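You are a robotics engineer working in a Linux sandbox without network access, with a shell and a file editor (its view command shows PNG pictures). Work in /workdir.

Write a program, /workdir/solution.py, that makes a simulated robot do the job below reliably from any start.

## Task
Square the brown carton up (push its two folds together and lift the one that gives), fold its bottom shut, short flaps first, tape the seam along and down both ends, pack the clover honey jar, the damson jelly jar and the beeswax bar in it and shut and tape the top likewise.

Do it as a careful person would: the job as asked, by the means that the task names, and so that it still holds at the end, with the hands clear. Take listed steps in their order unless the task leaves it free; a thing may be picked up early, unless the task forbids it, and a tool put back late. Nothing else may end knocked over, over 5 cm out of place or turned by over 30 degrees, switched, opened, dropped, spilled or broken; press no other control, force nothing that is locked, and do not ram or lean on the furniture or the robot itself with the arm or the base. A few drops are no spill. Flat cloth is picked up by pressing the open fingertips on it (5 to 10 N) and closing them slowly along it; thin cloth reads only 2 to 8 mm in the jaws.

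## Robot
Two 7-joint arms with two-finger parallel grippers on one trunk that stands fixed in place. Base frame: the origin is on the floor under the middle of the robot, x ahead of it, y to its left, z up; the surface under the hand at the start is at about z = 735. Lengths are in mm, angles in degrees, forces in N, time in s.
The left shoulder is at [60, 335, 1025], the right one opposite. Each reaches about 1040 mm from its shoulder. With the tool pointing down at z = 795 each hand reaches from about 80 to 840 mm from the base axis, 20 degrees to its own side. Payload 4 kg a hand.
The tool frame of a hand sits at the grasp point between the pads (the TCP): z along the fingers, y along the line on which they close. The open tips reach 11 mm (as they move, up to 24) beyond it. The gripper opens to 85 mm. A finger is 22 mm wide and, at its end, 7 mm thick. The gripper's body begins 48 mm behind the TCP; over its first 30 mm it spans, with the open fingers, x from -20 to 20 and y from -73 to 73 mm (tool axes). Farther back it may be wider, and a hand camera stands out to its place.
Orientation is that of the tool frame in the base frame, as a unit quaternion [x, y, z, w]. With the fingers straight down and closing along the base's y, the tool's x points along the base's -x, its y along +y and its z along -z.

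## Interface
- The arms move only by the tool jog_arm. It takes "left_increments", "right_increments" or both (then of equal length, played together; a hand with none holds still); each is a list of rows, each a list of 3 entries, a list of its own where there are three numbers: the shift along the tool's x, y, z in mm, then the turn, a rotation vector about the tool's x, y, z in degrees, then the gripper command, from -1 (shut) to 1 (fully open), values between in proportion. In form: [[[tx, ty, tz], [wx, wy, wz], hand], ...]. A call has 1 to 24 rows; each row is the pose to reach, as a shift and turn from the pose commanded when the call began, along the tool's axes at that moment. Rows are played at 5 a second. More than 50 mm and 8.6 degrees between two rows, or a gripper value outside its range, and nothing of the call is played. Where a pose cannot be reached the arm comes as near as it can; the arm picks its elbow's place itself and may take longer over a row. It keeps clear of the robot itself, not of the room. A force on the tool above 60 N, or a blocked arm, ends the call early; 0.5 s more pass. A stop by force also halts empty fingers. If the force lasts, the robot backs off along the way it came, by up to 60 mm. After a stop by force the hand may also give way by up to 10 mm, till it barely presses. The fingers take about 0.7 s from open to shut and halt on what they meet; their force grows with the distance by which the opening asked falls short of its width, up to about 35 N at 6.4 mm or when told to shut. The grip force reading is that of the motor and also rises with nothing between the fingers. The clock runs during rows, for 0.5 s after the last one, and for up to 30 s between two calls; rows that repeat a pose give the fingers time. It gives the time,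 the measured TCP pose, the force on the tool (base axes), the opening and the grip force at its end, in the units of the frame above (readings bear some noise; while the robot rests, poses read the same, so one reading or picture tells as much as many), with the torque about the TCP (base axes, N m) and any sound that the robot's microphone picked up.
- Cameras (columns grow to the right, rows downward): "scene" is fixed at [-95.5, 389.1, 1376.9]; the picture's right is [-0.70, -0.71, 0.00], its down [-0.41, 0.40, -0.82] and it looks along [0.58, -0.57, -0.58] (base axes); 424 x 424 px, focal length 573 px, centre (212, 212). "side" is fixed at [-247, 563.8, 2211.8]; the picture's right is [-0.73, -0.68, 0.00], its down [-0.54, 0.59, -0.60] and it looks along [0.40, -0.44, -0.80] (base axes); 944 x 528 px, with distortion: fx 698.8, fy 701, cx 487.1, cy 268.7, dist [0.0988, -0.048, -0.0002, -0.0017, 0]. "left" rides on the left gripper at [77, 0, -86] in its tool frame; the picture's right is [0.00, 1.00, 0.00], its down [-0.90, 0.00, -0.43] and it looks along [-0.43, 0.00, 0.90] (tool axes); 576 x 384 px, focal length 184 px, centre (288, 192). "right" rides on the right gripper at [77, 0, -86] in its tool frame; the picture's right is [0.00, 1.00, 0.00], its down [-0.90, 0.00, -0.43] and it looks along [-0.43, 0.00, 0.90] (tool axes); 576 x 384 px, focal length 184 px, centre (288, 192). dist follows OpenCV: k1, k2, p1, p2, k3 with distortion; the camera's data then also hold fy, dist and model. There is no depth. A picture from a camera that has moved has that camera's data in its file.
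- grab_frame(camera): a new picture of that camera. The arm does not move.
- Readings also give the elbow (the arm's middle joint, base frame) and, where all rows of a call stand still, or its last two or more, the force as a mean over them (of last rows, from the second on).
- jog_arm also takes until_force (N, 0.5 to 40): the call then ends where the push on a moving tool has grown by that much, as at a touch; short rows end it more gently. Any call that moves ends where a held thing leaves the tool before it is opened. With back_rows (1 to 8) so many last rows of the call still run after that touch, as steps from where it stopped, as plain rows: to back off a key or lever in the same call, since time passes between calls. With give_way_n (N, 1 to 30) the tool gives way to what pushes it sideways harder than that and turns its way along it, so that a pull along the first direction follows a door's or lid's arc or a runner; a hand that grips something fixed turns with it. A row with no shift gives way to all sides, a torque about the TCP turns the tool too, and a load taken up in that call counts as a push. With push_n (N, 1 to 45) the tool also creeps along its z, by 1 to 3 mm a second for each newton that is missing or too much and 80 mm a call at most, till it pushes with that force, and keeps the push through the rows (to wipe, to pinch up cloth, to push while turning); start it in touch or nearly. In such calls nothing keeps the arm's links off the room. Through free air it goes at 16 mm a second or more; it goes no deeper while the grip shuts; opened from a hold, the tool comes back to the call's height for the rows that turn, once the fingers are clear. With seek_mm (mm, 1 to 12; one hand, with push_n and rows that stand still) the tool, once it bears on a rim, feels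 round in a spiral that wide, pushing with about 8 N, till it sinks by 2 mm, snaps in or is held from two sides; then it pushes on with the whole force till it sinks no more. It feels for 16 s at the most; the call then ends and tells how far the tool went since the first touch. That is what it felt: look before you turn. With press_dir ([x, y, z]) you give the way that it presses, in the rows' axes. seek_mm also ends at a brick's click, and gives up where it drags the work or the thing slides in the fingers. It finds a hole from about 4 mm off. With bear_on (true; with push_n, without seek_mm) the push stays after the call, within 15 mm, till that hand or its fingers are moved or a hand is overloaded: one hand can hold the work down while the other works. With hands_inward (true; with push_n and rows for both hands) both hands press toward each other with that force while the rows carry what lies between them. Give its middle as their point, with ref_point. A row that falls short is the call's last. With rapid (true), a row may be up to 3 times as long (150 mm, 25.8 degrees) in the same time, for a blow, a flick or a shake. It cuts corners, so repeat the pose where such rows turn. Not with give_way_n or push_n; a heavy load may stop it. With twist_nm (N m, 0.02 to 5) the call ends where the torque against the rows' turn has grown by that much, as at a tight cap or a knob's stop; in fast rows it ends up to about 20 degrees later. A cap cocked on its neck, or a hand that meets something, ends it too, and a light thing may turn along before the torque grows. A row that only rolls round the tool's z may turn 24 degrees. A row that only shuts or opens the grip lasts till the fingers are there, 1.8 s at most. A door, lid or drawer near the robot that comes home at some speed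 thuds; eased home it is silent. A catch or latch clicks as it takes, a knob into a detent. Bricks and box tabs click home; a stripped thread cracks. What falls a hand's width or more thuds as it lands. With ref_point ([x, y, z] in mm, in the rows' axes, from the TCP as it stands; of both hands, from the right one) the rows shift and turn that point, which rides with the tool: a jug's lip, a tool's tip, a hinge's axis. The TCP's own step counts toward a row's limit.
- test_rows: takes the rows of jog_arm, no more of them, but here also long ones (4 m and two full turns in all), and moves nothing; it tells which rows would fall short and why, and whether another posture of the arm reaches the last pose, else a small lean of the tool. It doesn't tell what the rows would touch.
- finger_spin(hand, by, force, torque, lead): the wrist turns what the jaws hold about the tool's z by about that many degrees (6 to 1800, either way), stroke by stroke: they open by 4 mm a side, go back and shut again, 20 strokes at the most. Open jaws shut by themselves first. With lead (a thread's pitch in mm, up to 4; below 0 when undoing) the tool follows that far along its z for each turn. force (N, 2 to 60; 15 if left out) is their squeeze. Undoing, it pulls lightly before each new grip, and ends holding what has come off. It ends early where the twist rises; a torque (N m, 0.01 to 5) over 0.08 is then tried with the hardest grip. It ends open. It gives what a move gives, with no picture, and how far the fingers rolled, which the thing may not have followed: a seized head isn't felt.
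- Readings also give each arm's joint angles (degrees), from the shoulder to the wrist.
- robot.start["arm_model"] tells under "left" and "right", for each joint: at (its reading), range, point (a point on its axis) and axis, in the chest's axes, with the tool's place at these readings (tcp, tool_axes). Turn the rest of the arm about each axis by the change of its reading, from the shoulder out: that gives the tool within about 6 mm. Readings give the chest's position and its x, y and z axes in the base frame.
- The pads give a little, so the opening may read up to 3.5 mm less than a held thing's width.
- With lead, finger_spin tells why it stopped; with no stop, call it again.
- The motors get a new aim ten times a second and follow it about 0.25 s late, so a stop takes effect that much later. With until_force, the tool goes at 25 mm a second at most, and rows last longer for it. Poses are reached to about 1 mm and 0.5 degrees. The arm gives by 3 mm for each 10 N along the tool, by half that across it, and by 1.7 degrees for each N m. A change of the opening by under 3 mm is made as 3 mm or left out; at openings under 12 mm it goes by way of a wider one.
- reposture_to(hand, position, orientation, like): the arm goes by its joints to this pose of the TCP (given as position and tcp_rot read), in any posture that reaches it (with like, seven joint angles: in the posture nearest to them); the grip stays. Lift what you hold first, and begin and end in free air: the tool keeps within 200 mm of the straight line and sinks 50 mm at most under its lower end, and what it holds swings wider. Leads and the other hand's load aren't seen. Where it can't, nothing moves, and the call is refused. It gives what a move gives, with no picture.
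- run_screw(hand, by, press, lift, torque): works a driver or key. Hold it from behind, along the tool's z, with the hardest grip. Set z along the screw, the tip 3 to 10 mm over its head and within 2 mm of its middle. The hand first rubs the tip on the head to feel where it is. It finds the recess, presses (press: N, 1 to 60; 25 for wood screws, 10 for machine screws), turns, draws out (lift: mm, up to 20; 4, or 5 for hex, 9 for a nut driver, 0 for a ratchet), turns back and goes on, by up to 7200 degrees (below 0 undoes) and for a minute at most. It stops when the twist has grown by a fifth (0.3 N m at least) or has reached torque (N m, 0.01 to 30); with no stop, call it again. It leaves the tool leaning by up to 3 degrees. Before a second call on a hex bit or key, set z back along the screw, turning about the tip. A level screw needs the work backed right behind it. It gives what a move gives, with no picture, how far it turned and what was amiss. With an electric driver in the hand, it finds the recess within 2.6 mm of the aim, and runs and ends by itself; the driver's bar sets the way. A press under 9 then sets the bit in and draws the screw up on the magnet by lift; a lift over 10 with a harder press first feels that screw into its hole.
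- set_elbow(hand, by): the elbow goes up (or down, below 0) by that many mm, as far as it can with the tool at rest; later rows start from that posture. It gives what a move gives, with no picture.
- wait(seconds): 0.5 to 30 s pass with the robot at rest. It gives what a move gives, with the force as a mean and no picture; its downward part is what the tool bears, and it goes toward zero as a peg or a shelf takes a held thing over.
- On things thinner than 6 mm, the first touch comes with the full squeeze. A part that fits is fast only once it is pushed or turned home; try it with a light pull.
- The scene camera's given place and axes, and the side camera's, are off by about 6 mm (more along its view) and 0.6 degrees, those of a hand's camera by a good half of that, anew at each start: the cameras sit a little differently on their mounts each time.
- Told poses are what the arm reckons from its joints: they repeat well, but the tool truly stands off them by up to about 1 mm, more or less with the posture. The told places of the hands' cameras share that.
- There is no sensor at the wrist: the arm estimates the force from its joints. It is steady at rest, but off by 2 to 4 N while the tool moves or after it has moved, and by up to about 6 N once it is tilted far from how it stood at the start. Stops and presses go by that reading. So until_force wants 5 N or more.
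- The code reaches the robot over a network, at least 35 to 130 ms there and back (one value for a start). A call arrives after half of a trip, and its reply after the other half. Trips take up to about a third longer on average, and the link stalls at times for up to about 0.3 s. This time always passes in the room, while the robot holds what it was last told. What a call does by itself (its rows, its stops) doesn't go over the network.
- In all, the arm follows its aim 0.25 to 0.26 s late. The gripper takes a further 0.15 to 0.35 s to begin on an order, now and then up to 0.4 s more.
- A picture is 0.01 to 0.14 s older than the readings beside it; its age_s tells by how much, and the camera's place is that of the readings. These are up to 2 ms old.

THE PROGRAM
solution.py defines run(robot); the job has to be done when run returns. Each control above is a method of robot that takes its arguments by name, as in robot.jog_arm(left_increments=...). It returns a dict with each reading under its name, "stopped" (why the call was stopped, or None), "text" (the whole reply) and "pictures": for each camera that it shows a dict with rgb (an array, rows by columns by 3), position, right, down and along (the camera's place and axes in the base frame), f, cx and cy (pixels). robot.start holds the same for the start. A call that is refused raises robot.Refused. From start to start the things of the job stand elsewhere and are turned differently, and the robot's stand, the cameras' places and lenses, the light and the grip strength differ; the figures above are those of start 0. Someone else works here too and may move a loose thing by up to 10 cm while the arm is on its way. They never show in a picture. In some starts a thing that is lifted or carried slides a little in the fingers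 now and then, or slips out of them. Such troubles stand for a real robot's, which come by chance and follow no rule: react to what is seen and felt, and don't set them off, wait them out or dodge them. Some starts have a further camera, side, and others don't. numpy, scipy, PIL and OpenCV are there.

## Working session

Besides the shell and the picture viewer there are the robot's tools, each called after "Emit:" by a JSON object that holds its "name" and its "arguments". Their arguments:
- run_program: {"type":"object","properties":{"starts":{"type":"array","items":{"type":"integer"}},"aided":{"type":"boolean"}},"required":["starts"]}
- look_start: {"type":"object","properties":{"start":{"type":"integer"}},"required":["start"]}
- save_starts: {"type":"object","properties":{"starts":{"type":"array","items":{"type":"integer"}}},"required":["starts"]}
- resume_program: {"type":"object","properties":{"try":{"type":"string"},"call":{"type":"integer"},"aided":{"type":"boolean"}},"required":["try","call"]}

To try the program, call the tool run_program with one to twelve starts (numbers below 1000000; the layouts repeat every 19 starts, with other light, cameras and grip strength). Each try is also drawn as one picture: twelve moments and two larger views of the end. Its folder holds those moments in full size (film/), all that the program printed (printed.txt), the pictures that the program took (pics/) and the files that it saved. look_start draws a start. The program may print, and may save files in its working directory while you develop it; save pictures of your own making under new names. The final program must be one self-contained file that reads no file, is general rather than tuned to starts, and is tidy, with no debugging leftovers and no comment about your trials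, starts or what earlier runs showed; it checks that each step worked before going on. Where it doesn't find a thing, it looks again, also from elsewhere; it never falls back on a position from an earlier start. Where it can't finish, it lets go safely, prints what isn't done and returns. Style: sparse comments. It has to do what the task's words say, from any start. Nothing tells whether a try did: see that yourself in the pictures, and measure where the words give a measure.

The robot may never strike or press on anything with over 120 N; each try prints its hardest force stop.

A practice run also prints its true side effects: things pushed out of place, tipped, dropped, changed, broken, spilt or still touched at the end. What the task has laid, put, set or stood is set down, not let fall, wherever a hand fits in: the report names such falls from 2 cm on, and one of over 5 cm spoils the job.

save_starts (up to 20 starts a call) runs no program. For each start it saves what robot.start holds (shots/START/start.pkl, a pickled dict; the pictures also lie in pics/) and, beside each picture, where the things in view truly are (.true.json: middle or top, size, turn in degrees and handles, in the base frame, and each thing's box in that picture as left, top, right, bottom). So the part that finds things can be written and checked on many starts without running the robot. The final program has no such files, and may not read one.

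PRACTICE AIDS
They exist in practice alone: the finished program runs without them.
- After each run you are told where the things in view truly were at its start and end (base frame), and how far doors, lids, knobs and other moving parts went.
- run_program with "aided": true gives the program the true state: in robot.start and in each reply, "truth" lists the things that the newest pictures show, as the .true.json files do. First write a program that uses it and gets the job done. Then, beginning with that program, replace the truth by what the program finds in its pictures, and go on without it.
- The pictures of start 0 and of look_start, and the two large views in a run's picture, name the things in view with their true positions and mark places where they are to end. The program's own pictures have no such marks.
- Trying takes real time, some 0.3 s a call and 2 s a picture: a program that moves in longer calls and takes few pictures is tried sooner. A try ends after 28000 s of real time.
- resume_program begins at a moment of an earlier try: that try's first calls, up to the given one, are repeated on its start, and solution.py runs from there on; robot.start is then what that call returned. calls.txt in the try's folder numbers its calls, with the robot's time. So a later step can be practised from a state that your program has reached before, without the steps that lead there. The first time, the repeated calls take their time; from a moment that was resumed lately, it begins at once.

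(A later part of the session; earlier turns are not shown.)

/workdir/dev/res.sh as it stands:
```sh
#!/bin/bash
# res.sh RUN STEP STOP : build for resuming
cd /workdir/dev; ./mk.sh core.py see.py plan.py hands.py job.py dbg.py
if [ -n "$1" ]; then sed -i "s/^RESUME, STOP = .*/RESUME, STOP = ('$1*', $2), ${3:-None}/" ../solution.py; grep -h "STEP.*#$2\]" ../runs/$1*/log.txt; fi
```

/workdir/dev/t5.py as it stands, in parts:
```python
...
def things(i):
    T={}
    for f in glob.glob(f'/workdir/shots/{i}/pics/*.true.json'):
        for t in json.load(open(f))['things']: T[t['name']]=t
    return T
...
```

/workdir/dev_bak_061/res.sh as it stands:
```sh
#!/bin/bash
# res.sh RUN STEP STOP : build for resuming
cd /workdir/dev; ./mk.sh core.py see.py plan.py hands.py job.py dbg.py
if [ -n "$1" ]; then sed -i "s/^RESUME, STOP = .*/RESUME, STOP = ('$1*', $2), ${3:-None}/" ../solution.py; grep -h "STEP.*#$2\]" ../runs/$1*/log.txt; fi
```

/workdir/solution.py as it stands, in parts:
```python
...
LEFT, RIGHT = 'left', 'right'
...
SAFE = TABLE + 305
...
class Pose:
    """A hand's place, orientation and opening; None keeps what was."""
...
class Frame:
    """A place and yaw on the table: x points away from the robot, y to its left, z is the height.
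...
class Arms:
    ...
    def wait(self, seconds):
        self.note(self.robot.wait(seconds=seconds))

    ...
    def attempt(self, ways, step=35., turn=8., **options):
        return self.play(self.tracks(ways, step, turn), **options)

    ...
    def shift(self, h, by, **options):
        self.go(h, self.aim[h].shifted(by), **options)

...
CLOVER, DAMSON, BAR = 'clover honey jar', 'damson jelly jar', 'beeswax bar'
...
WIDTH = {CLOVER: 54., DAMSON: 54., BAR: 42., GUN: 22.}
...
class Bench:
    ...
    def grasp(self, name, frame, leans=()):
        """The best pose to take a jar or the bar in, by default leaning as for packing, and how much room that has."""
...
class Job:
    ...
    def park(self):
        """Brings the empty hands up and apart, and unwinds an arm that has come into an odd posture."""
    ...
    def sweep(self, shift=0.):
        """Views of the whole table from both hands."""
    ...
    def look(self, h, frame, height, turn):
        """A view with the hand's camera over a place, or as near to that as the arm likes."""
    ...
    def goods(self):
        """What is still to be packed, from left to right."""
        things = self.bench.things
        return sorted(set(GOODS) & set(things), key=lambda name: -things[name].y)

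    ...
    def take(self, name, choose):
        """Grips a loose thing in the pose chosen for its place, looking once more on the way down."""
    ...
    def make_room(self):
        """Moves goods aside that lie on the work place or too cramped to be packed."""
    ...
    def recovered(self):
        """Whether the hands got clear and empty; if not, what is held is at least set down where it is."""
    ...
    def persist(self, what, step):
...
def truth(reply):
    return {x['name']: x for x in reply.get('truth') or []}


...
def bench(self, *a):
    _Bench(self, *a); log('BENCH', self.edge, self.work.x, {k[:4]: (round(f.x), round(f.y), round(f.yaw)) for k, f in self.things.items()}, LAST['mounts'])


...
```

View /workdir/v/a.png

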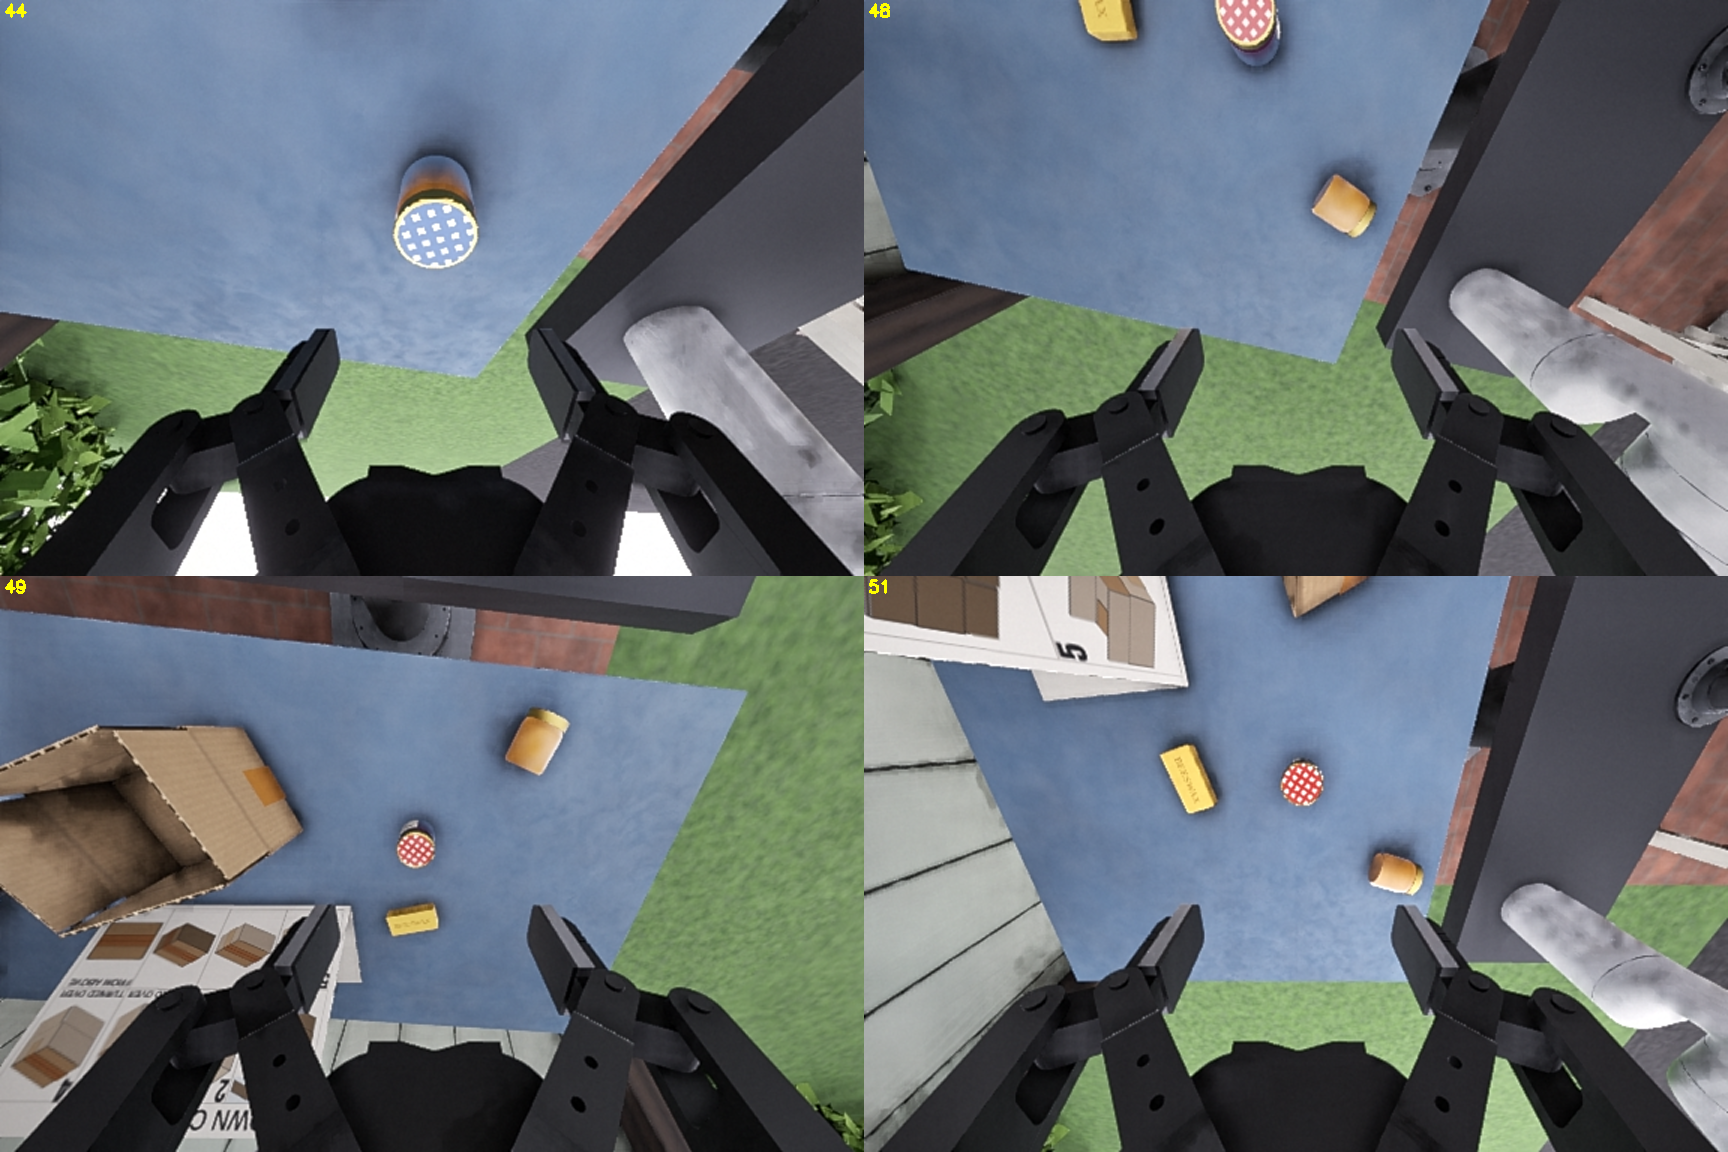

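```bash
cd /workdir/dev; cp hook.py hook_inhand.py; cat > hook.py <<'E'


def drops(self):
    hands = self.hands
    self.persist('find', self.survey)
    self.make_room()
    seed = int(abs(self.robot.start['left_position'][0]) * 10)
    heights = list(np.roll([100, 150, 200, 125, 175], seed))
    for name in self.goods():
        for k in heights[:3]:
            try:
                self.park()
                _, pose = self.take(name, lambda frame: self.bench.grasp(name, frame)[0])
                hands.shift(LEFT, Z * 12, step=5)
                g = WIDTH[name] + 4
                hands.attempt({LEFT: [Pose(pose.p + Z * z, gap=g if z > k - 70 else None) for z in range(37, 250, 25)]}); self.held = None
                hands.wait(3); self.recovered()
                t = truth(self.robot.grab_frame(camera='scene')).get(name) or truth(self.robot.grab_frame(camera=LEFT)).get(name)
                print(name[:6], k, pose.p, t and (t['centre'], t.get('yaw'), t.get('tilt')))
                if not t or t.get('tilt'):
                    self.sweep()
                    if t and t['centre'][2] > 700:
                        self.look(LEFT, Frame(*t['centre'][:2]), SAFE, 90)
                    if name != BAR or not t or t.get('tilt') != 180:
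                        if t: self.bench.things[name] = Frame(*t['centre'][:2])
                        break
            except Trouble as t:
                print('stop at', name, k, t); self.recovered(); break
Job.run = drops
E
./res.sh; cat hook.py >> ../solution.py
```

```text
(no output)
```

Emit:
{"name": "run_program", "arguments": {"starts": [0,1,2,3,4,5,6,7], "aided": true}}

```text
start 0: the program ran to its end; ended at 367 s after 215 calls; force stops 0; side effects: porch honey was dropped, not set down; porch jelly was dropped, not set down; porch wax was dropped, not set down; clover honey jar was let fall 12 cm into its place; damson jelly jar was let fall 10 cm into its place; beeswax bar was let fall 12 cm into its place; picture: runs/068_start0/film.png
truly, at the start (base frame, mm): brown carton middle [499.0, -106.0, 737.0], turned -100.0 degrees; clover honey jar middle [410.0, 66.0, 768.0], turned 76.0 degrees; brown carton inside top [455.0, -98.0, 813.0], turned -100.0 degrees; damson jelly jar middle [304.0, 23.0, 768.0], turned 44.0 degrees; beeswax bar middle [659.0, 30.0, 747.0], turned 131.0 degrees; brown carton back wall middle [473.0, -254.0, 746.0], turned to 178.0 degrees (shut 90.0, open 0.0); brown carton back top flap middle [560.0, -269.0, 746.0], turned to 0.0 degrees (shut 90.0, open 0.0); brown carton back bottom flap middle [385.0, -238.0, 746.0], turned to 0.0 degrees (shut 90.0, open 0.0); brown carton right bottom flap middle [383.0, -273.0, 739.0], turned to -0.0 degrees (shut 90.0, open 0.0); carton leaflet middle [738.0, -299.0, 868.0], turned -90.0 degrees; brown carton front top flap middle [586.0, -121.0, 737.0], turned to 0.0 degrees (shut 90.0, open 0.0); brown carton left wall middle [505.0, -71.0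, 743.0], turned to 2.0 degrees (shut 90.0, open 0.0); brown carton left top flap middle [589.0, -86.0, 743.0], turned to 0.0 degrees (shut 90.0, open 0.0); brown carton front bottom flap middle [411.0, -90.0, 737.0], turned to 0.0 degrees (shut 90.0, open 0.0); brown carton left bottom flap middle [421.0, -57.0, 743.0], turned to 0.0 degrees (shut 90.0, open 0.0)
truly, at the end (base frame, mm): brown carton middle [499.0, -106.0, 737.0], turned -100.0 degrees; clover honey jar middle [463.0, 130.0, 768.0], turned 85.0 degrees; brown carton inside top [455.0, -98.0, 813.0], turned -100.0 degrees; damson jelly jar middle [354.0, 220.0, 768.0], turned 81.0 degrees; beeswax bar middle [657.0, 25.0, 747.0], turned 132.0 degrees; red tape gun middle [454.0, -591.0, 764.0], turned 2.0 degrees; brown carton left bottom flap middle [421.0, -57.0, 743.0], turned to 0.0 degrees (shut 90.0, open 0.0); brown carton left wall middle [505.0, -71.0, 743.0], turned to 2.0 degrees (shut 90.0, open 0.0); brown carton back wall middle [473.0, -254.0, 746.0], turned to 178.0 degrees (shut 90.0, open 0.0); brown carton back top flap middle [560.0, -269.0, 746.0], turned to 0.0 degrees (shut 90.0, open 0.0); brown carton right bottom flap middle [383.0, -273.0, 739.0], turned to -0.0 degrees (shut 90.0, open 0.0); carton leaflet middle [738.0, -299.0, 868.0], turned -90.0 degrees; brown carton front bottom flap middle [411.0, -90.0, 737.0], turned to 0.0 degrees (shut 90.0, open 0.0); brown carton back bottom flap middle [385.0, -238.0, 746.0], turned to 0.0 degrees (shut 90.0, open 0.0); brown carton left top flap middle [589.0, -86.0, 743.0], turned to 0.0 degrees (shut 90.0, open 0.0); brown carton front top flap middle [586.0, -121.0, 737.0], turned to 0.0 degrees (shut 90.0, open 0.0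)
truly, parts that move: brown carton back wall turns from 90 (shut) to 0 (open) degrees: 178 at the start, 178 to 178 on the way, 178 at the end; brown carton back top flap turns from 90 (shut) to 0 (open) degrees: 0 at the start, 0 to 0 on the way, 0 at the end; brown carton back bottom flap turns from 90 (shut) to 0 (open) degrees: 0 at the start, 0 to 0 on the way, 0 at the end; brown carton right bottom flap turns from 90 (shut) to 0 (open) degrees: -0 at the start, -0 to -0 on the way, -0 at the end; brown carton front top flap turns from 90 (shut) to 0 (open) degrees: 0 at the start, 0 to 0 on the way, 0 at the end; brown carton left wall turns from 90 (shut) to 0 (open) degrees: 2 at the start, 2 to 2 on the way, 2 at the end; brown carton left top flap turns from 90 (shut) to 0 (open) degrees: 0 at the start, 0 to 0 on the way, 0 at the end; brown carton front bottom flap turns from 90 (shut) to 0 (open) degrees: 0 at the start, 0 to 0 on the way, 0 at the end
damson 150 [377.5 235.1 787. ] ([379.0, 242.0, 768.0], 46.0, 0)
damson 200 [376.2 242.3 787. ] ([345.0, 245.0, 768.0], 69.0, 0)
damson 125 [342.1 243.4 787. ] ([354.0, 220.0, 768.0], 81.0, 0)
clover 150 [458.  136.8 787. ] ([463.0, 132.0, 768.0], 86.0, 0)
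clover 200 [460.4 131.6 787. ] ([462.0, 132.0, 768.0], 85.0, 0)
clover 125 [458.6 131.  787. ] ([463.0, 130.0, 768.0], 85.0, 0)
beeswa 150 [657.4  28.2 763. ] ([658.0, 27.0, 747.0], 130.0, 0)
beeswa 200 [656.4  25.3 763. ] ([659.0, 26.0, 747.0], 130.0, 0)
beeswa 125 [656.9  24.8 763. ] ([657.0, 25.0, 747.0], 132.0, 0)
real 395

start 1: the program ran to its end; ended at 329 s after 199 calls; force stops 0; side effects: porch honey was dropped, not set down; porch jelly was dropped, not set down; porch wax was dropped, not set down; clover honey jar was let fall 12 cm into its place; damson jelly jar was let fall 10 cm into its place; beeswax bar was let fall 12 cm into its place; picture: runs/068_start1/film.png
truly, at the start (base frame, mm): brown carton middle [350.0, 59.0, 737.0], turned -59.0 degrees; clover honey jar middle [514.0, 164.0, 768.0], turned -23.0 degrees; brown carton inside top [311.0, 36.0, 813.0], turned -59.0 degrees; damson jelly jar middle [458.0, 269.0, 768.0], turned 63.0 degrees; beeswax bar middle [298.0, 303.0, 747.0], turned 15.0 degrees; brown carton back wall middle [427.0, -70.0, 746.0], turned to 178.0 degrees (shut 90.0, open 0.0); brown carton back top flap middle [503.0, -24.0, 746.0], turned to 0.0 degrees (shut 90.0, open 0.0); brown carton back bottom flap middle [351.0, -116.0, 746.0], turned to 0.0 degrees (shut 90.0, open 0.0); brown carton right bottom flap middle [372.0, -144.0, 739.0], turned to -0.0 degrees (shut 90.0, open 0.0); brown carton front top flap middle [426.0, 104.0, 737.0], turned to 0.0 degrees (shut 90.0, open 0.0); carton leaflet middle [736.0, -140.0, 868.0], turned -97.0 degrees; brown carton left wall middle [331.0, 89.0, 743.0], turned to 2.0 degrees (shut 90.0, open 0.0); brown carton left top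 flap middle [404.0, 133.0, 743.0], turned to 0.0 degrees (shut 90.0, open 0.0); brown carton front bottom flap middle [273.0, 13.0, 737.0], turned to 0.0 degrees (shut 90.0, open 0.0); brown carton left bottom flap middle [259.0, 45.0, 743.0], turned to 0.0 degrees (shut 90.0, open 0.0)
truly, at the end (base frame, mm): clover honey jar middle [545.0, 166.0, 762.0], turned -76.0 degrees; brown carton inside top [303.0, 27.0, 814.0], turned -57.0 degrees; damson jelly jar middle [383.0, 247.0, 762.0], turned 106.0 degrees; beeswax bar middle [296.0, 310.0, 747.0], turned 14.0 degrees; red tape gun middle [406.0, -431.0, 764.0], turned 19.0 degrees; brown carton left top flap middle [393.0, 127.0, 743.0], turned to -0.0 degrees (shut 90.0, open 0.0); brown carton front top flap middle [415.0, 99.0, 737.0], turned to -0.0 degrees (shut 90.0, open 0.0); brown carton back top flap middle [496.0, -27.0, 746.0], turned to -0.0 degrees (shut 90.0, open 0.0); brown carton left wall middle [321.0, 81.0, 743.0], turned to 2.0 degrees (shut 90.0, open 0.0); carton leaflet middle [736.0, -140.0, 868.0], turned -97.0 degrees; brown carton right top flap middle [512.0, -59.0, 739.0], turned to 0.0 degrees (shut 90.0, open 0.0); brown carton right bottom flap middle [369.0, -150.0, 739.0], turned to -0.0 degrees (shut 90.0, open 0.0); brown carton right wall middle [440.0, -105.0, 739.0], turned to 2.0 degrees (shut 90.0, open 0.0); brown carton back wall middle [421.0, -75.0, 746.0], turned to 178.0 degrees (shut 90.0, open 0.0); brown carton back bottom flap middle [347.0, -123.0, 746.0], turned to 0.0 degrees (shut 90.0, open 0.0)
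truly, parts that move: brown carton back wall turns from 90 (shut) to 0 (open) degrees: 178 at the start, 178 to 178 on the way, 178 at the end; brown carton back top flap turns from 90 (shut) to 0 (open) degrees: 0 at the start, 0 to 0 on the way, -0 at the end; brown carton back bottom flap turns from 90 (shut) to 0 (open) degrees: 0 at the start, 0 to 0 on the way, 0 at the end; brown carton right bottom flap turns from 90 (shut) to 0 (open) degrees: -0 at the start, -0 to -0 on the way, -0 at the end; brown carton front top flap turns from 90 (shut) to 0 (open) degrees: 0 at the start, 0 to 0 on the way, -0 at the end; brown carton left wall turns from 90 (shut) to 0 (open) degrees: 2 at the start, 2 to 2 on the way, 2 at the end; brown carton left top flap turns from 90 (shut) to 0 (open) degrees: 0 at the start, 0 to 0 on the way, -0 at the end; brown carton front bottom flap turns from 90 (shut) to 0 (open) degrees: 0 at the start, 0 to 0 on the way, 0 at the end
beeswa 100 [298.6 304.6 763. ] ([298.0, 304.0, 747.0], 18.0, 0)
beeswa 150 [299.2 305.4 763. ] ([299.0, 307.0, 747.0], 16.0, 0)
beeswa 200 [299.8 308.3 763. ] ([296.0, 310.0, 747.0], 14.0, 0)
damson 100 [457.3 270.1 787. ] ([444.0, 266.0, 768.0], 63.0, 0)
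damson 150 [443.5 266.7 787. ] ([383.0, 247.0, 762.0], 106.0, 90)
clover 100 [514.1 165.6 787. ] ([514.0, 164.0, 768.0], -24.0, 0)
clover 150 [515.4 165.1 787. ] ([478.0, 136.0, 768.0], -30.0, 0)
clover 200 [478.4 136.7 787. ] ([545.0, 166.0, 762.0], -76.0, 90)
real 348

start 2: the program ran to its end; ended at 336 s after 220 calls; force stops 0; side effects: porch honey was dropped, not set down; porch jelly was dropped, not set down; porch wax was dropped, not set down; clover honey jar was let fall 13 cm into its place; damson jelly jar was let fall 8 cm into its place; beeswax bar was let fall 13 cm into its place; picture: runs/068_start2/film.png
truly, at the start (base frame, mm): brown carton middle [393.0, -129.0, 737.0], turned -93.0 degrees; clover honey jar middle [236.0, -46.0, 768.0], turned 11.0 degrees; brown carton inside top [348.0, -126.0, 813.0], turned -93.0 degrees; damson jelly jar middle [311.0, 73.0, 768.0], turned 42.0 degrees; beeswax bar middle [600.0, 133.0, 747.0], turned 35.0 degrees; brown carton back top flap middle [473.0, -284.0, 746.0], turned to 0.0 degrees (shut 90.0, open 0.0); brown carton back wall middle [384.0, -279.0, 746.0], turned to 178.0 degrees (shut 90.0, open 0.0); carton leaflet middle [692.0, -204.0, 868.0], turned -105.0 degrees; brown carton right wall middle [382.0, -314.0, 739.0], turned to 2.0 degrees (shut 90.0, open 0.0); brown carton front top flap middle [481.0, -134.0, 737.0], turned to 0.0 degrees (shut 90.0, open 0.0); brown carton back bottom flap middle [296.0, -274.0, 746.0], turned to 0.0 degrees (shut 90.0, open 0.0); brown carton right bottom flap middle [297.0, -309.0, 739.0], turned to -0.0 degrees (shut 90.0, open 0.0); brown carton left top flap middle [479.0, -99.0, 743.0], turned to 0.0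 degrees (shut 90.0, open 0.0); brown carton left wall middle [395.0, -94.0, 743.0], turned to 2.0 degrees (shut 90.0, open 0.0); brown carton front bottom flap middle [304.0, -124.0, 737.0], turned to 0.0 degrees (shut 90.0, open 0.0); brown carton left bottom flap middle [310.0, -89.0, 743.0], turned to 0.0 degrees (shut 90.0, open 0.0)
truly, at the end (base frame, mm): brown carton middle [393.0, -129.0, 737.0], turned -93.0 degrees; clover honey jar middle [373.0, 354.0, 762.0], turned 96.0 degrees; brown carton inside top [348.0, -126.0, 813.0], turned -93.0 degrees; damson jelly jar middle [469.0, 161.0, 762.0], turned 78.0 degrees; beeswax bar middle [600.0, 132.0, 747.0], turned 42.0 degrees; red tape gun middle [493.0, -567.0, 764.0], turned 4.0 degrees; brown carton back top flap middle [473.0, -284.0, 746.0], turned to 0.0 degrees (shut 90.0, open 0.0); brown carton right wall middle [382.0, -314.0, 739.0], turned to 2.0 degrees (shut 90.0, open 0.0); brown carton back wall middle [384.0, -279.0, 746.0], turned to 178.0 degrees (shut 90.0, open 0.0); brown carton left top flap middle [479.0, -99.0, 743.0], turned to 0.0 degrees (shut 90.0, open 0.0); brown carton left wall middle [395.0, -94.0, 743.0], turned to 2.0 degrees (shut 90.0, open 0.0); brown carton right bottom flap middle [297.0, -309.0, 739.0], turned to -0.0 degrees (shut 90.0, open 0.0); brown carton back bottom flap middle [296.0, -274.0, 746.0], turned to 0.0 degrees (shut 90.0, open 0.0); brown carton left bottom flap middle [310.0, -89.0, 743.0], turned to 0.0 degrees (shut 90.0, open 0.0); brown carton front top flap middle [481.0, -134.0, 737.0], turned to 0.0 degrees (shut 90.0, open 0.0); carton leaflet middle [692.0, -204.0, 868.0], turned -105.0 degrees
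truly, parts that move: brown carton back top flap turns from 90 (shut) to 0 (open) degrees: 0 at the start, 0 to 0 on the way, 0 at the end; brown carton back wall turns from 90 (shut) to 0 (open) degrees: 178 at the start, 178 to 178 on the way, 178 at the end; brown carton right wall turns from 90 (shut) to 0 (open) degrees: 2 at the start, 2 to 2 on the way, 2 at the end; brown carton front top flap turns from 90 (shut) to 0 (open) degrees: 0 at the start, 0 to 0 on the way, 0 at the end; brown carton back bottom flap turns from 90 (shut) to 0 (open) degrees: 0 at the start, 0 to 0 on the way, 0 at the end; brown carton right bottom flap turns from 90 (shut) to 0 (open) degrees: -0 at the start, -0 to -0 on the way, -0 at the end; brown carton left top flap turns from 90 (shut) to 0 (open) degrees: 0 at the start, 0 to 0 on the way, 0 at the end; brown carton left wall turns from 90 (shut) to 0 (open) degrees: 2 at the start, 2 to 2 on the way, 2 at the end
clover 150 [344.9 363.8 787. ] ([304.0, 347.0, 768.0], 4.0, 0)
clover 200 [302.8 346.4 787. ] ([373.0, 354.0, 762.0], 96.0, 90)
damson 150 [400.2 154.7 787. ] ([469.0, 161.0, 762.0], 78.0, 90)
beeswa 150 [599.8 133.9 763. ] ([598.0, 134.0, 747.0], 35.0, 0)
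beeswa 200 [597.5 135.1 763. ] ([600.0, 132.0, 747.0], 40.0, 0)
beeswa 125 [599.4 132.4 763. ] ([600.0, 132.0, 747.0], 42.0, 0)
real 367

start 3: the program ran to its end; ended at 393 s after 250 calls; force stops 0; side effects: porch honey was dropped, not set down; porch jelly was dropped, not set down; porch wax was dropped, not set down; clover honey jar was let fall 14 cm into its place; damson jelly jar was let fall 14 cm into its place; beeswax bar was let fall 13 cm into its place; picture: runs/068_start3/film.png
truly, at the start (base frame, mm): brown carton middle [399.0, -126.0, 737.0], turned -100.0 degrees; clover honey jar middle [320.0, 67.0, 768.0], turned -147.0 degrees; brown carton inside top [355.0, -117.0, 813.0], turned -100.0 degrees; damson jelly jar middle [464.0, 112.0, 768.0], turned -32.0 degrees; beeswax bar middle [608.0, 82.0, 747.0], turned 107.0 degrees; brown carton back top flap middle [459.0, -289.0, 746.0], turned to 0.0 degrees (shut 90.0, open 0.0); brown carton right top flap middle [449.0, -323.0, 739.0], turned to -0.0 degrees (shut 90.0, open 0.0); brown carton back wall middle [372.0, -273.0, 746.0], turned to 178.0 degrees (shut 90.0, open 0.0); brown carton right wall middle [366.0, -308.0, 739.0], turned to 2.0 degrees (shut 90.0, open 0.0); carton leaflet middle [723.0, -201.0, 868.0], turned -85.0 degrees; brown carton front top flap middle [486.0, -142.0, 737.0], turned to 0.0 degrees (shut 90.0, open 0.0); brown carton left top flap middle [489.0, -106.0, 743.0], turned to 0.0 degrees (shut 90.0, open 0.0); brown carton back bottom flap middle [285.0, -257.0, 746.0], turned to 0.0 degrees (shut 90.0, open 0.0); brown carton left wall middle [405.0, -91.0, 743.0], turned to 2.0 degrees (shut 90.0, open 0.0);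 brown carton right bottom flap middle [282.0, -292.0, 739.0], turned to -0.0 degrees (shut 90.0, open 0.0); brown carton left bottom flap middle [322.0, -76.0, 743.0], turned to 0.0 degrees (shut 90.0, open 0.0)
truly, at the end (base frame, mm): brown carton middle [399.0, -126.0, 737.0], turned -100.0 degrees; clover honey jar middle [343.0, 193.0, 762.0], turned 138.0 degrees; brown carton inside top [355.0, -117.0, 813.0], turned -100.0 degrees; damson jelly jar middle [397.0, 79.0, 762.0], turned -80.0 degrees; beeswax bar middle [624.0, 119.0, 747.0], turned 107.0 degrees; red tape gun middle [548.0, -518.0, 764.0], turned 3.0 degrees; brown carton back top flap middle [459.0, -289.0, 746.0], turned to 0.0 degrees (shut 90.0, open 0.0); brown carton right top flap middle [449.0, -323.0, 739.0], turned to -0.0 degrees (shut 90.0, open 0.0); carton leaflet middle [723.0, -201.0, 868.0], turned -85.0 degrees; brown carton right wall middle [366.0, -308.0, 739.0], turned to 2.0 degrees (shut 90.0, open 0.0); brown carton back wall middle [372.0, -273.0, 746.0], turned to 178.0 degrees (shut 90.0, open 0.0); brown carton left bottom flap middle [322.0, -76.0, 743.0], turned to 0.0 degrees (shut 90.0, open 0.0); brown carton left wall middle [405.0, -91.0, 743.0], turned to 2.0 degrees (shut 90.0, open 0.0); brown carton left top flap middle [489.0, -106.0, 743.0], turned to 0.0 degrees (shut 90.0, open 0.0); brown carton front bottom flap middle [312.0, -109.0, 737.0], turned to 0.0 degrees (shut 90.0, open 0.0); brown carton front top flap middle [486.0, -142.0, 737.0], turned to 0.0 degrees (shut 90.0, open 0.0)
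truly, parts that move: brown carton back top flap turns from 90 (shut) to 0 (open) degrees: 0 at the start, 0 to 0 on the way, 0 at the end; brown carton right top flap turns from 90 (shut) to 0 (open) degrees: -0 at the start, -0 to -0 on the way, -0 at the end; brown carton back wall turns from 90 (shut) to 0 (open) degrees: 178 at the start, 178 to 178 on the way, 178 at the end; brown carton right wall turns from 90 (shut) to 0 (open) degrees: 2 at the start, 2 to 2 on the way, 2 at the end; brown carton front top flap turns from 90 (shut) to 0 (open) degrees: 0 at the start, 0 to 0 on the way, 0 at the end; brown carton left top flap turns from 90 (shut) to 0 (open) degrees: 0 at the start, 0 to 0 on the way, 0 at the end; brown carton back bottom flap turns from 90 (shut) to 0 (open) degrees: 0 at the start, 0 to 0 on the way, 0 at the end; brown carton left wall turns from 90 (shut) to 0 (open) degrees: 2 at the start, 2 to 2 on the way, 2 at the end
clover 100 [381.  234.6 787. ] ([380.0, 235.0, 768.0], -147.0, 0)
clover 150 [382.4 237.1 787. ] ([387.0, 232.0, 768.0], -148.0, 0)
clover 200 [389.  234.1 787. ] ([343.0, 193.0, 762.0], 138.0, 90)
beeswa 100 [620.6 115.4 763. ] ([623.0, 115.0, 747.0], 107.0, 0)
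beeswa 150 [623.7 116.  763. ] ([621.0, 117.0, 747.0], 107.0, 0)
beeswa 200 [621.9 117.3 763. ] ([624.0, 119.0, 747.0], 107.0, 0)
damson 100 [465.2 114.2 787. ] ([470.0, 94.0, 768.0], -40.0, 0)
damson 150 [470.7  95.5 787. ] ([468.0, 90.0, 768.0], -42.0, 0)
damson 200 [469.1  91.4 787. ] ([397.0, 79.0, 762.0], -80.0, 90)
real 421

start 4: the program ran to its end; ended at 411 s after 256 calls; force stops 0; side effects: porch honey was dropped, not set down; porch jelly was dropped, not set down; porch wax was dropped, not set down; clover honey jar was let fall 8 cm into its place; damson jelly jar was let fall 8 cm into its place; beeswax bar was let fall 12 cm into its place; picture: runs/068_start4/film.png
truly, at the start (base frame, mm): brown carton middle [368.0, -175.0, 737.0], turned -92.0 degrees; clover honey jar middle [254.0, 26.0, 768.0], turned -52.0 degrees; brown carton inside top [324.0, -174.0, 813.0], turned -92.0 degrees; damson jelly jar middle [498.0, 52.0, 768.0], turned -81.0 degrees; beeswax bar middle [360.0, 75.0, 747.0], turned 131.0 degrees; brown carton back top flap middle [452.0, -328.0, 746.0], turned to 0.0 degrees (shut 90.0, open 0.0); brown carton back wall middle [363.0, -325.0, 746.0], turned to 178.0 degrees (shut 90.0, open 0.0); brown carton front top flap middle [457.0, -179.0, 737.0], turned to 0.0 degrees (shut 90.0, open 0.0); carton leaflet middle [711.0, -269.0, 868.0], turned -88.0 degrees; brown carton left top flap middle [454.0, -143.0, 743.0], turned to 0.0 degrees (shut 90.0, open 0.0); brown carton left wall middle [370.0, -140.0, 743.0], turned to 2.0 degrees (shut 90.0, open 0.0); brown carton back bottom flap middle [274.0, -322.0, 746.0], turned to 0.0 degrees (shut 90.0, open 0.0); brown carton front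 bottom flap middle [280.0, -172.0, 737.0], turned to 0.0 degrees (shut 90.0, open 0.0); brown carton left bottom flap middle [285.0, -137.0, 743.0], turned to 0.0 degrees (shut 90.0, open 0.0); red tape gun middle [394.0, -581.0, 764.0], turned 23.0 degrees
truly, at the end (base frame, mm): brown carton middle [368.0, -175.0, 737.0], turned -92.0 degrees; clover honey jar middle [414.0, 246.0, 768.0], turned -38.0 degrees; brown carton inside top [324.0, -174.0, 813.0], turned -92.0 degrees; damson jelly jar middle [521.0, 85.0, 768.0], turned -77.0 degrees; beeswax bar middle [484.0, 180.0, 747.0], turned 131.0 degrees; red tape gun middle [394.0, -581.0, 764.0], turned 23.0 degrees; brown carton back top flap middle [452.0, -328.0, 746.0], turned to 0.0 degrees (shut 90.0, open 0.0); brown carton back wall middle [363.0, -325.0, 746.0], turned to 178.0 degrees (shut 90.0, open 0.0); carton leaflet middle [711.0, -269.0, 868.0], turned -88.0 degrees; brown carton back bottom flap middle [274.0, -322.0, 746.0], turned to 0.0 degrees (shut 90.0, open 0.0); brown carton left top flap middle [454.0, -143.0, 743.0], turned to 0.0 degrees (shut 90.0, open 0.0); brown carton left wall middle [370.0, -140.0, 743.0], turned to 2.0 degrees (shut 90.0, open 0.0); brown carton front top flap middle [457.0, -179.0, 737.0], turned to 0.0 degrees (shut 90.0, open 0.0)
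truly, parts that move: brown carton back top flap turns from 90 (shut) to 0 (open) degrees: 0 at the start, 0 to 0 on the way, 0 at the end; brown carton back wall turns from 90 (shut) to 0 (open) degrees: 178 at the start, 178 to 178 on the way, 178 at the end; brown carton front top flap turns from 90 (shut) to 0 (open) degrees: 0 at the start, 0 to 0 on the way, 0 at the end; brown carton left top flap turns from 90 (shut) to 0 (open) degrees: 0 at the start, 0 to 0 on the way, 0 at the end; brown carton left wall turns from 90 (shut) to 0 (open) degrees: 2 at the start, 2 to 2 on the way, 2 at the end; brown carton back bottom flap turns from 90 (shut) to 0 (open) degrees: 0 at the start, 0 to 0 on the way, 0 at the end; brown carton front bottom flap turns from 90 (shut) to 0 (open) degrees: 0 at the start, 0 to 0 on the way, 0 at the end; brown carton left bottom flap turns from 90 (shut) to 0 (open) degrees: 0 at the start, 0 to 0 on the way, 0 at the end
clover 125 [361.  254.2 787. ] ([393.0, 254.0, 768.0], -49.0, 0)
clover 175 [393.4 255.5 787. ] ([416.0, 247.0, 768.0], -38.0, 0)
clover 100 [416.6 248.  787. ] ([414.0, 246.0, 768.0], -38.0, 0)
beeswa 125 [481.1 175.1 763. ] ([480.0, 174.0, 747.0], 129.0, 0)
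beeswa 175 [480.3 175.2 763. ] ([482.0, 177.0, 747.0], 132.0, 0)
beeswa 100 [482.5 177.7 763. ] ([484.0, 180.0, 747.0], 131.0, 0)
damson 125 [601.2 113.9 787. ] ([558.0, 102.0, 768.0], -81.0, 0)
damson 175 [557.7 103.  787. ] ([519.0, 83.0, 768.0], -76.0, 0)
damson 100 [520.   84.1 787. ] ([521.0, 85.0, 768.0], -77.0, 0)
real 442

start 5: the program ran to its end; ended at 288 s after 181 calls; force stops 0; side effects: porch honey was dropped, not set down; porch jelly was dropped, not set down; porch wax was dropped, not set down; clover honey jar was let fall 14 cm into its place; damson jelly jar was let fall 9 cm into its place; beeswax bar was let fall 14 cm into its place; picture: runs/068_start5/film.png
truly, at the start (base frame, mm): brown carton middle [497.0, -128.0, 737.0], turned -84.0 degrees; clover honey jar middle [581.0, 99.0, 768.0], turned -84.0 degrees; brown carton inside top [453.0, -133.0, 813.0], turned -84.0 degrees; damson jelly jar middle [664.0, 55.0, 768.0], turned 117.0 degrees; beeswax bar middle [481.0, 190.0, 747.0], turned 5.0 degrees; brown carton back wall middle [514.0, -277.0, 746.0], turned to 178.0 degrees (shut 90.0, open 0.0); brown carton back bottom flap middle [425.0, -287.0, 746.0], turned to 0.0 degrees (shut 90.0, open 0.0); brown carton back top flap middle [602.0, -267.0, 746.0], turned to 0.0 degrees (shut 90.0, open 0.0); brown carton right wall middle [518.0, -312.0, 739.0], turned to 2.0 degrees (shut 90.0, open 0.0); brown carton left wall middle [494.0, -93.0, 743.0], turned to 2.0 degrees (shut 90.0, open 0.0); brown carton front bottom flap middle [409.0, -138.0, 737.0], turned to 0.0 degrees (shut 90.0, open 0.0); brown carton right bottom flap middle [433.0, -321.0, 739.0], turned to -0.0 degrees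 (shut 90.0, open 0.0); brown carton front top flap middle [586.0, -118.0, 737.0], turned to 0.0 degrees (shut 90.0, open 0.0); brown carton left bottom flap middle [409.0, -102.0, 743.0], turned to 0.0 degrees (shut 90.0, open 0.0); brown carton right top flap middle [602.0, -303.0, 739.0], turned to -0.0 degrees (shut 90.0, open 0.0); brown carton left top flap middle [578.0, -84.0, 743.0], turned to 0.0 degrees (shut 90.0, open 0.0)
truly, at the end (base frame, mm): brown carton middle [497.0, -128.0, 737.0], turned -84.0 degrees; clover honey jar middle [595.0, 129.0, 762.0], turned 111.0 degrees; brown carton inside top [453.0, -133.0, 813.0], turned -84.0 degrees; damson jelly jar middle [596.0, 45.0, 762.0], turned 95.0 degrees; beeswax bar middle [537.0, 173.0, 747.0], turned 5.0 degrees; red tape gun middle [519.0, -520.0, 764.0], turned -4.0 degrees; brown carton right wall middle [518.0, -312.0, 739.0], turned to 2.0 degrees (shut 90.0, open 0.0); brown carton back wall middle [514.0, -277.0, 746.0], turned to 178.0 degrees (shut 90.0, open 0.0); brown carton right bottom flap middle [433.0, -321.0, 739.0], turned to -0.0 degrees (shut 90.0, open 0.0); brown carton right top flap middle [602.0, -303.0, 739.0], turned to -0.0 degrees (shut 90.0, open 0.0); brown carton back bottom flap middle [425.0, -287.0, 746.0], turned to 0.0 degrees (shut 90.0, open 0.0); brown carton back top flap middle [602.0, -267.0, 746.0], turned to 0.0 degrees (shut 90.0, open 0.0); brown carton left top flap middle [578.0, -84.0, 743.0], turned to 0.0 degrees (shut 90.0, open 0.0); brown carton left wall middle [494.0, -93.0, 743.0], turned to 2.0 degrees (shut 90.0, open 0.0); brown carton front top flap middle [586.0, -118.0, 737.0], turned to 0.0 degrees (shut 90.0, open 0.0);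 brown carton left bottom flap middle [409.0, -102.0, 743.0], turned to 0.0 degrees (shut 90.0, open 0.0)
truly, parts that move: brown carton back wall turns from 90 (shut) to 0 (open) degrees: 178 at the start, 178 to 178 on the way, 178 at the end; brown carton back bottom flap turns from 90 (shut) to 0 (open) degrees: 0 at the start, 0 to 0 on the way, 0 at the end; brown carton back top flap turns from 90 (shut) to 0 (open) degrees: 0 at the start, 0 to 0 on the way, 0 at the end; brown carton right wall turns from 90 (shut) to 0 (open) degrees: 2 at the start, 2 to 2 on the way, 2 at the end; brown carton left wall turns from 90 (shut) to 0 (open) degrees: 2 at the start, 2 to 2 on the way, 2 at the end; brown carton front bottom flap turns from 90 (shut) to 0 (open) degrees: 0 at the start, 0 to 0 on the way, 0 at the end; brown carton right bottom flap turns from 90 (shut) to 0 (open) degrees: -0 at the start, -0 to -0 on the way, -0 at the end; brown carton front top flap turns from 90 (shut) to 0 (open) degrees: 0 at the start, 0 to 0 on the way, 0 at the end
beeswa 150 [540.4 172.8 763. ] ([537.0, 170.0, 747.0], 3.0, 0)
beeswa 200 [536.1 170.2 763. ] ([536.0, 172.0, 747.0], 3.0, 0)
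beeswa 125 [535.9 172.1 763. ] ([537.0, 172.0, 747.0], 4.0, 0)
clover 150 [580.1  99.7 787. ] ([540.0, 67.0, 768.0], -86.0, 0)
clover 200 [539.4  68.2 787. ] ([595.0, 129.0, 762.0], 111.0, 90)
damson 150 [668.6  51.3 787. ] ([596.0, 45.0, 762.0], 95.0, 90)
real 299

start 6: the program ran to its end; ended at 288 s after 175 calls; force stops 0; side effects: porch honey was dropped, not set down; porch jelly was dropped, not set down; porch wax was dropped, not set down; clover honey jar was let fall 9 cm into its place; damson jelly jar was let fall 14 cm into its place; beeswax bar was let fall 13 cm into its place; picture: runs/068_start6/film.png
truly, at the start (base frame, mm): brown carton middle [392.0, 60.0, 737.0], turned -90.0 degrees; clover honey jar middle [414.0, 227.0, 768.0], turned 62.0 degrees; brown carton inside top [347.0, 60.0, 813.0], turned -90.0 degrees; damson jelly jar middle [560.0, 214.0, 768.0], turned 101.0 degrees; beeswax bar middle [678.0, 147.0, 747.0], turned -32.0 degrees; brown carton back top flap middle [480.0, -91.0, 746.0], turned to 0.0 degrees (shut 90.0, open 0.0); brown carton back wall middle [391.0, -90.0, 746.0], turned to 178.0 degrees (shut 90.0, open 0.0); brown carton right wall middle [391.0, -126.0, 739.0], turned to 2.0 degrees (shut 90.0, open 0.0); brown carton front top flap middle [481.0, 59.0, 737.0], turned to 0.0 degrees (shut 90.0, open 0.0); carton leaflet middle [792.0, -161.0, 868.0], turned -79.0 degrees; brown carton left top flap middle [477.0, 94.0, 743.0], turned to 0.0 degrees (shut 90.0, open 0.0); brown carton back bottom flap middle [302.0, -90.0, 746.0], turned to 0.0 degrees (shut 90.0, open 0.0); brown carton right bottom flap middle [306.0, -125.0, 739.0], turned to -0.0 degrees (shut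 90.0, open 0.0); brown carton left wall middle [392.0, 95.0, 743.0], turned to 2.0 degrees (shut 90.0, open 0.0); brown carton front bottom flap middle [303.0, 60.0, 737.0], turned to 0.0 degrees (shut 90.0, open 0.0); brown carton left bottom flap middle [307.0, 95.0, 743.0], turned to 0.0 degrees (shut 90.0, open 0.0)
truly, at the end (base frame, mm): brown carton middle [392.0, 60.0, 737.0], turned -90.0 degrees; clover honey jar middle [306.0, 198.0, 768.0], turned 48.0 degrees; brown carton inside top [347.0, 60.0, 813.0], turned -90.0 degrees; damson jelly jar middle [548.0, 175.0, 768.0], turned 96.0 degrees; beeswax bar middle [677.0, 149.0, 747.0], turned -34.0 degrees; red tape gun middle [562.0, -498.0, 764.0], turned 14.0 degrees; brown carton left top flap middle [477.0, 94.0, 743.0], turned to 0.0 degrees (shut 90.0, open 0.0); brown carton left wall middle [392.0, 95.0, 743.0], turned to 2.0 degrees (shut 90.0, open 0.0); brown carton front top flap middle [481.0, 59.0, 737.0], turned to 0.0 degrees (shut 90.0, open 0.0); brown carton left bottom flap middle [307.0, 95.0, 743.0], turned to 0.0 degrees (shut 90.0, open 0.0); brown carton front bottom flap middle [303.0, 60.0, 737.0], turned to 0.0 degrees (shut 90.0, open 0.0); brown carton back top flap middle [480.0, -91.0, 746.0], turned to 0.0 degrees (shut 90.0, open 0.0); brown carton back wall middle [391.0, -90.0, 746.0], turned to 178.0 degrees (shut 90.0, open 0.0); brown carton right top flap middle [476.0, -126.0, 739.0], turned to -0.0 degrees (shut 90.0, open 0.0); brown carton right wall middle [391.0, -126.0, 739.0], turned to 2.0 degrees (shut 90.0, open 0.0); brown carton back bottom flap middle [302.0, -90.0, 746.0], turned to 0.0 degrees (shut 90.0, open 0.0)
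truly, parts that move: brown carton back top flap turns from 90 (shut) to 0 (open) degrees: 0 at the start, 0 to 0 on the way, 0 at the end; brown carton back wall turns from 90 (shut) to 0 (open) degrees: 178 at the start, 178 to 178 on the way, 178 at the end; brown carton right wall turns from 90 (shut) to 0 (open) degrees: 2 at the start, 2 to 2 on the way, 2 at the end; brown carton front top flap turns from 90 (shut) to 0 (open) degrees: 0 at the start, 0 to 0 on the way, 0 at the end; brown carton left top flap turns from 90 (shut) to 0 (open) degrees: 0 at the start, 0 to 0 on the way, 0 at the end; brown carton back bottom flap turns from 90 (shut) to 0 (open) degrees: 0 at the start, 0 to 0 on the way, 0 at the end; brown carton right bottom flap turns from 90 (shut) to 0 (open) degrees: -0 at the start, -0 to -0 on the way, -0 at the end; brown carton left wall turns from 90 (shut) to 0 (open) degrees: 2 at the start, 2 to 2 on the way, 2 at the end
clover 200 [413.6 228.  787. ] ([410.0, 215.0, 768.0], 44.0, 0)
clover 125 [408.7 216.8 787. ] ([366.0, 218.0, 768.0], 46.0, 0)
clover 175 [365.1 219.2 787. ] ([306.0, 198.0, 768.0], 48.0, 0)
damson 200 [560.1 214.9 787. ] ([560.0, 214.0, 768.0], 98.0, 0)
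damson 125 [559.7 215.  787. ] ([541.0, 197.0, 768.0], 96.0, 0)
damson 175 [541.2 198.2 787. ] ([548.0, 175.0, 768.0], 96.0, 0)
beeswa 200 [677.8 147.6 763. ] ([677.0, 146.0, 747.0], -35.0, 0)
beeswa 125 [677.1 146.6 763. ] ([678.0, 148.0, 747.0], -36.0, 0)
beeswa 175 [677.7 149.4 763. ] ([677.0, 149.0, 747.0], -34.0, 0)
real 307

start 7: the program ran to its end; ended at 347 s after 220 calls; force stops 0; side effects: porch honey was dropped, not set down; porch jelly was dropped, not set down; porch wax was dropped, not set down; clover honey jar was let fall 10 cm into its place; damson jelly jar was let fall 9 cm into its place; beeswax bar was let fall 9 cm into its place; picture: runs/068_start7/film.png
truly, at the start (base frame, mm): brown carton middle [412.0, -151.0, 737.0], turned -90.0 degrees; clover honey jar middle [482.0, 173.0, 768.0], turned -95.0 degrees; brown carton inside top [367.0, -151.0, 813.0], turned -90.0 degrees; damson jelly jar middle [558.0, 68.0, 768.0], turned 1.0 degrees; beeswax bar middle [346.0, 61.0, 747.0], turned 84.0 degrees; brown carton back top flap middle [500.0, -302.0, 746.0], turned to 0.0 degrees (shut 90.0, open 0.0); brown carton back wall middle [411.0, -301.0, 746.0], turned to 178.0 degrees (shut 90.0, open 0.0); brown carton back bottom flap middle [322.0, -300.0, 746.0], turned to 0.0 degrees (shut 90.0, open 0.0); brown carton front top flap middle [501.0, -152.0, 737.0], turned to 0.0 degrees (shut 90.0, open 0.0); brown carton left top flap middle [497.0, -117.0, 743.0], turned to 0.0 degrees (shut 90.0, open 0.0); brown carton left wall middle [412.0, -116.0, 743.0], turned to 2.0 degrees (shut 90.0, open 0.0); red tape gun middle [444.0, -513.0, 764.0], turned 5.0 degrees; brown carton front bottom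 flap middle [323.0, -150.0, 737.0], turned to 0.0 degrees (shut 90.0, open 0.0); brown carton left bottom flap middle [327.0, -115.0, 743.0], turned to 0.0 degrees (shut 90.0, open 0.0); carton leaflet middle [759.0, -200.0, 868.0], turned -90.0 degrees
truly, at the end (base frame, mm): brown carton middle [412.0, -151.0, 737.0], turned -90.0 degrees; clover honey jar middle [457.0, 147.0, 768.0], turned -95.0 degrees; brown carton inside top [367.0, -151.0, 813.0], turned -90.0 degrees; damson jelly jar middle [625.0, 173.0, 768.0], turned -101.0 degrees; beeswax bar middle [339.0, 211.0, 747.0], turned 78.0 degrees; red tape gun middle [444.0, -513.0, 764.0], turned 5.0 degrees; brown carton back top flap middle [500.0, -302.0, 746.0], turned to 0.0 degrees (shut 90.0, open 0.0); brown carton back wall middle [411.0, -301.0, 746.0], turned to 178.0 degrees (shut 90.0, open 0.0); brown carton back bottom flap middle [322.0, -300.0, 746.0], turned to 0.0 degrees (shut 90.0, open 0.0); brown carton left top flap middle [497.0, -117.0, 743.0], turned to 0.0 degrees (shut 90.0, open 0.0); brown carton left wall middle [412.0, -116.0, 743.0], turned to 2.0 degrees (shut 90.0, open 0.0); brown carton left bottom flap middle [327.0, -115.0, 743.0], turned to 0.0 degrees (shut 90.0, open 0.0); brown carton front top flap middle [501.0, -152.0, 737.0], turned to 0.0 degrees (shut 90.0, open 0.0)
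truly, parts that move: brown carton back top flap turns from 90 (shut) to 0 (open) degrees: 0 at the start, 0 to 0 on the way, 0 at the end; brown carton back wall turns from 90 (shut) to 0 (open) degrees: 178 at the start, 178 to 178 on the way, 178 at the end; brown carton back bottom flap turns from 90 (shut) to 0 (open) degrees: 0 at the start, 0 to 0 on the way, 0 at the end; brown carton front top flap turns from 90 (shut) to 0 (open) degrees: 0 at the start, 0 to 0 on the way, 0 at the end; brown carton left top flap turns from 90 (shut) to 0 (open) degrees: 0 at the start, 0 to 0 on the way, 0 at the end; brown carton left wall turns from 90 (shut) to 0 (open) degrees: 2 at the start, 2 to 2 on the way, 2 at the end; brown carton front bottom flap turns from 90 (shut) to 0 (open) degrees: 0 at the start, 0 to 0 on the way, 0 at the end; brown carton left bottom flap turns from 90 (shut) to 0 (open) degrees: 0 at the start, 0 to 0 on the way, 0 at the end
beeswa 125 [340.  214.6 763. ] ([339.0, 216.0, 747.0], 83.0, 0)
beeswa 175 [339.4 216.5 763. ] ([336.0, 214.0, 747.0], 80.0, 0)
beeswa 100 [335.8 215.  763. ] ([339.0, 211.0, 747.0], 78.0, 0)
clover 125 [482.2 174.4 787. ] ([456.0, 153.0, 768.0], -94.0, 0)
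clover 175 [457.3 154.7 787. ] ([457.0, 152.0, 768.0], -95.0, 0)
clover 100 [456.3 153.3 787. ] ([457.0, 147.0, 768.0], -95.0, 0)
damson 125 [600.6 115.3 787. ] ([629.0, 131.0, 768.0], 3.0, 0)
damson 175 [629.2 132.6 787. ] ([654.0, 179.0, 768.0], -97.0, 0)
damson 100 [654.5 179.3 787. ] ([625.0, 173.0, 768.0], -101.0, 0)
real 381
```

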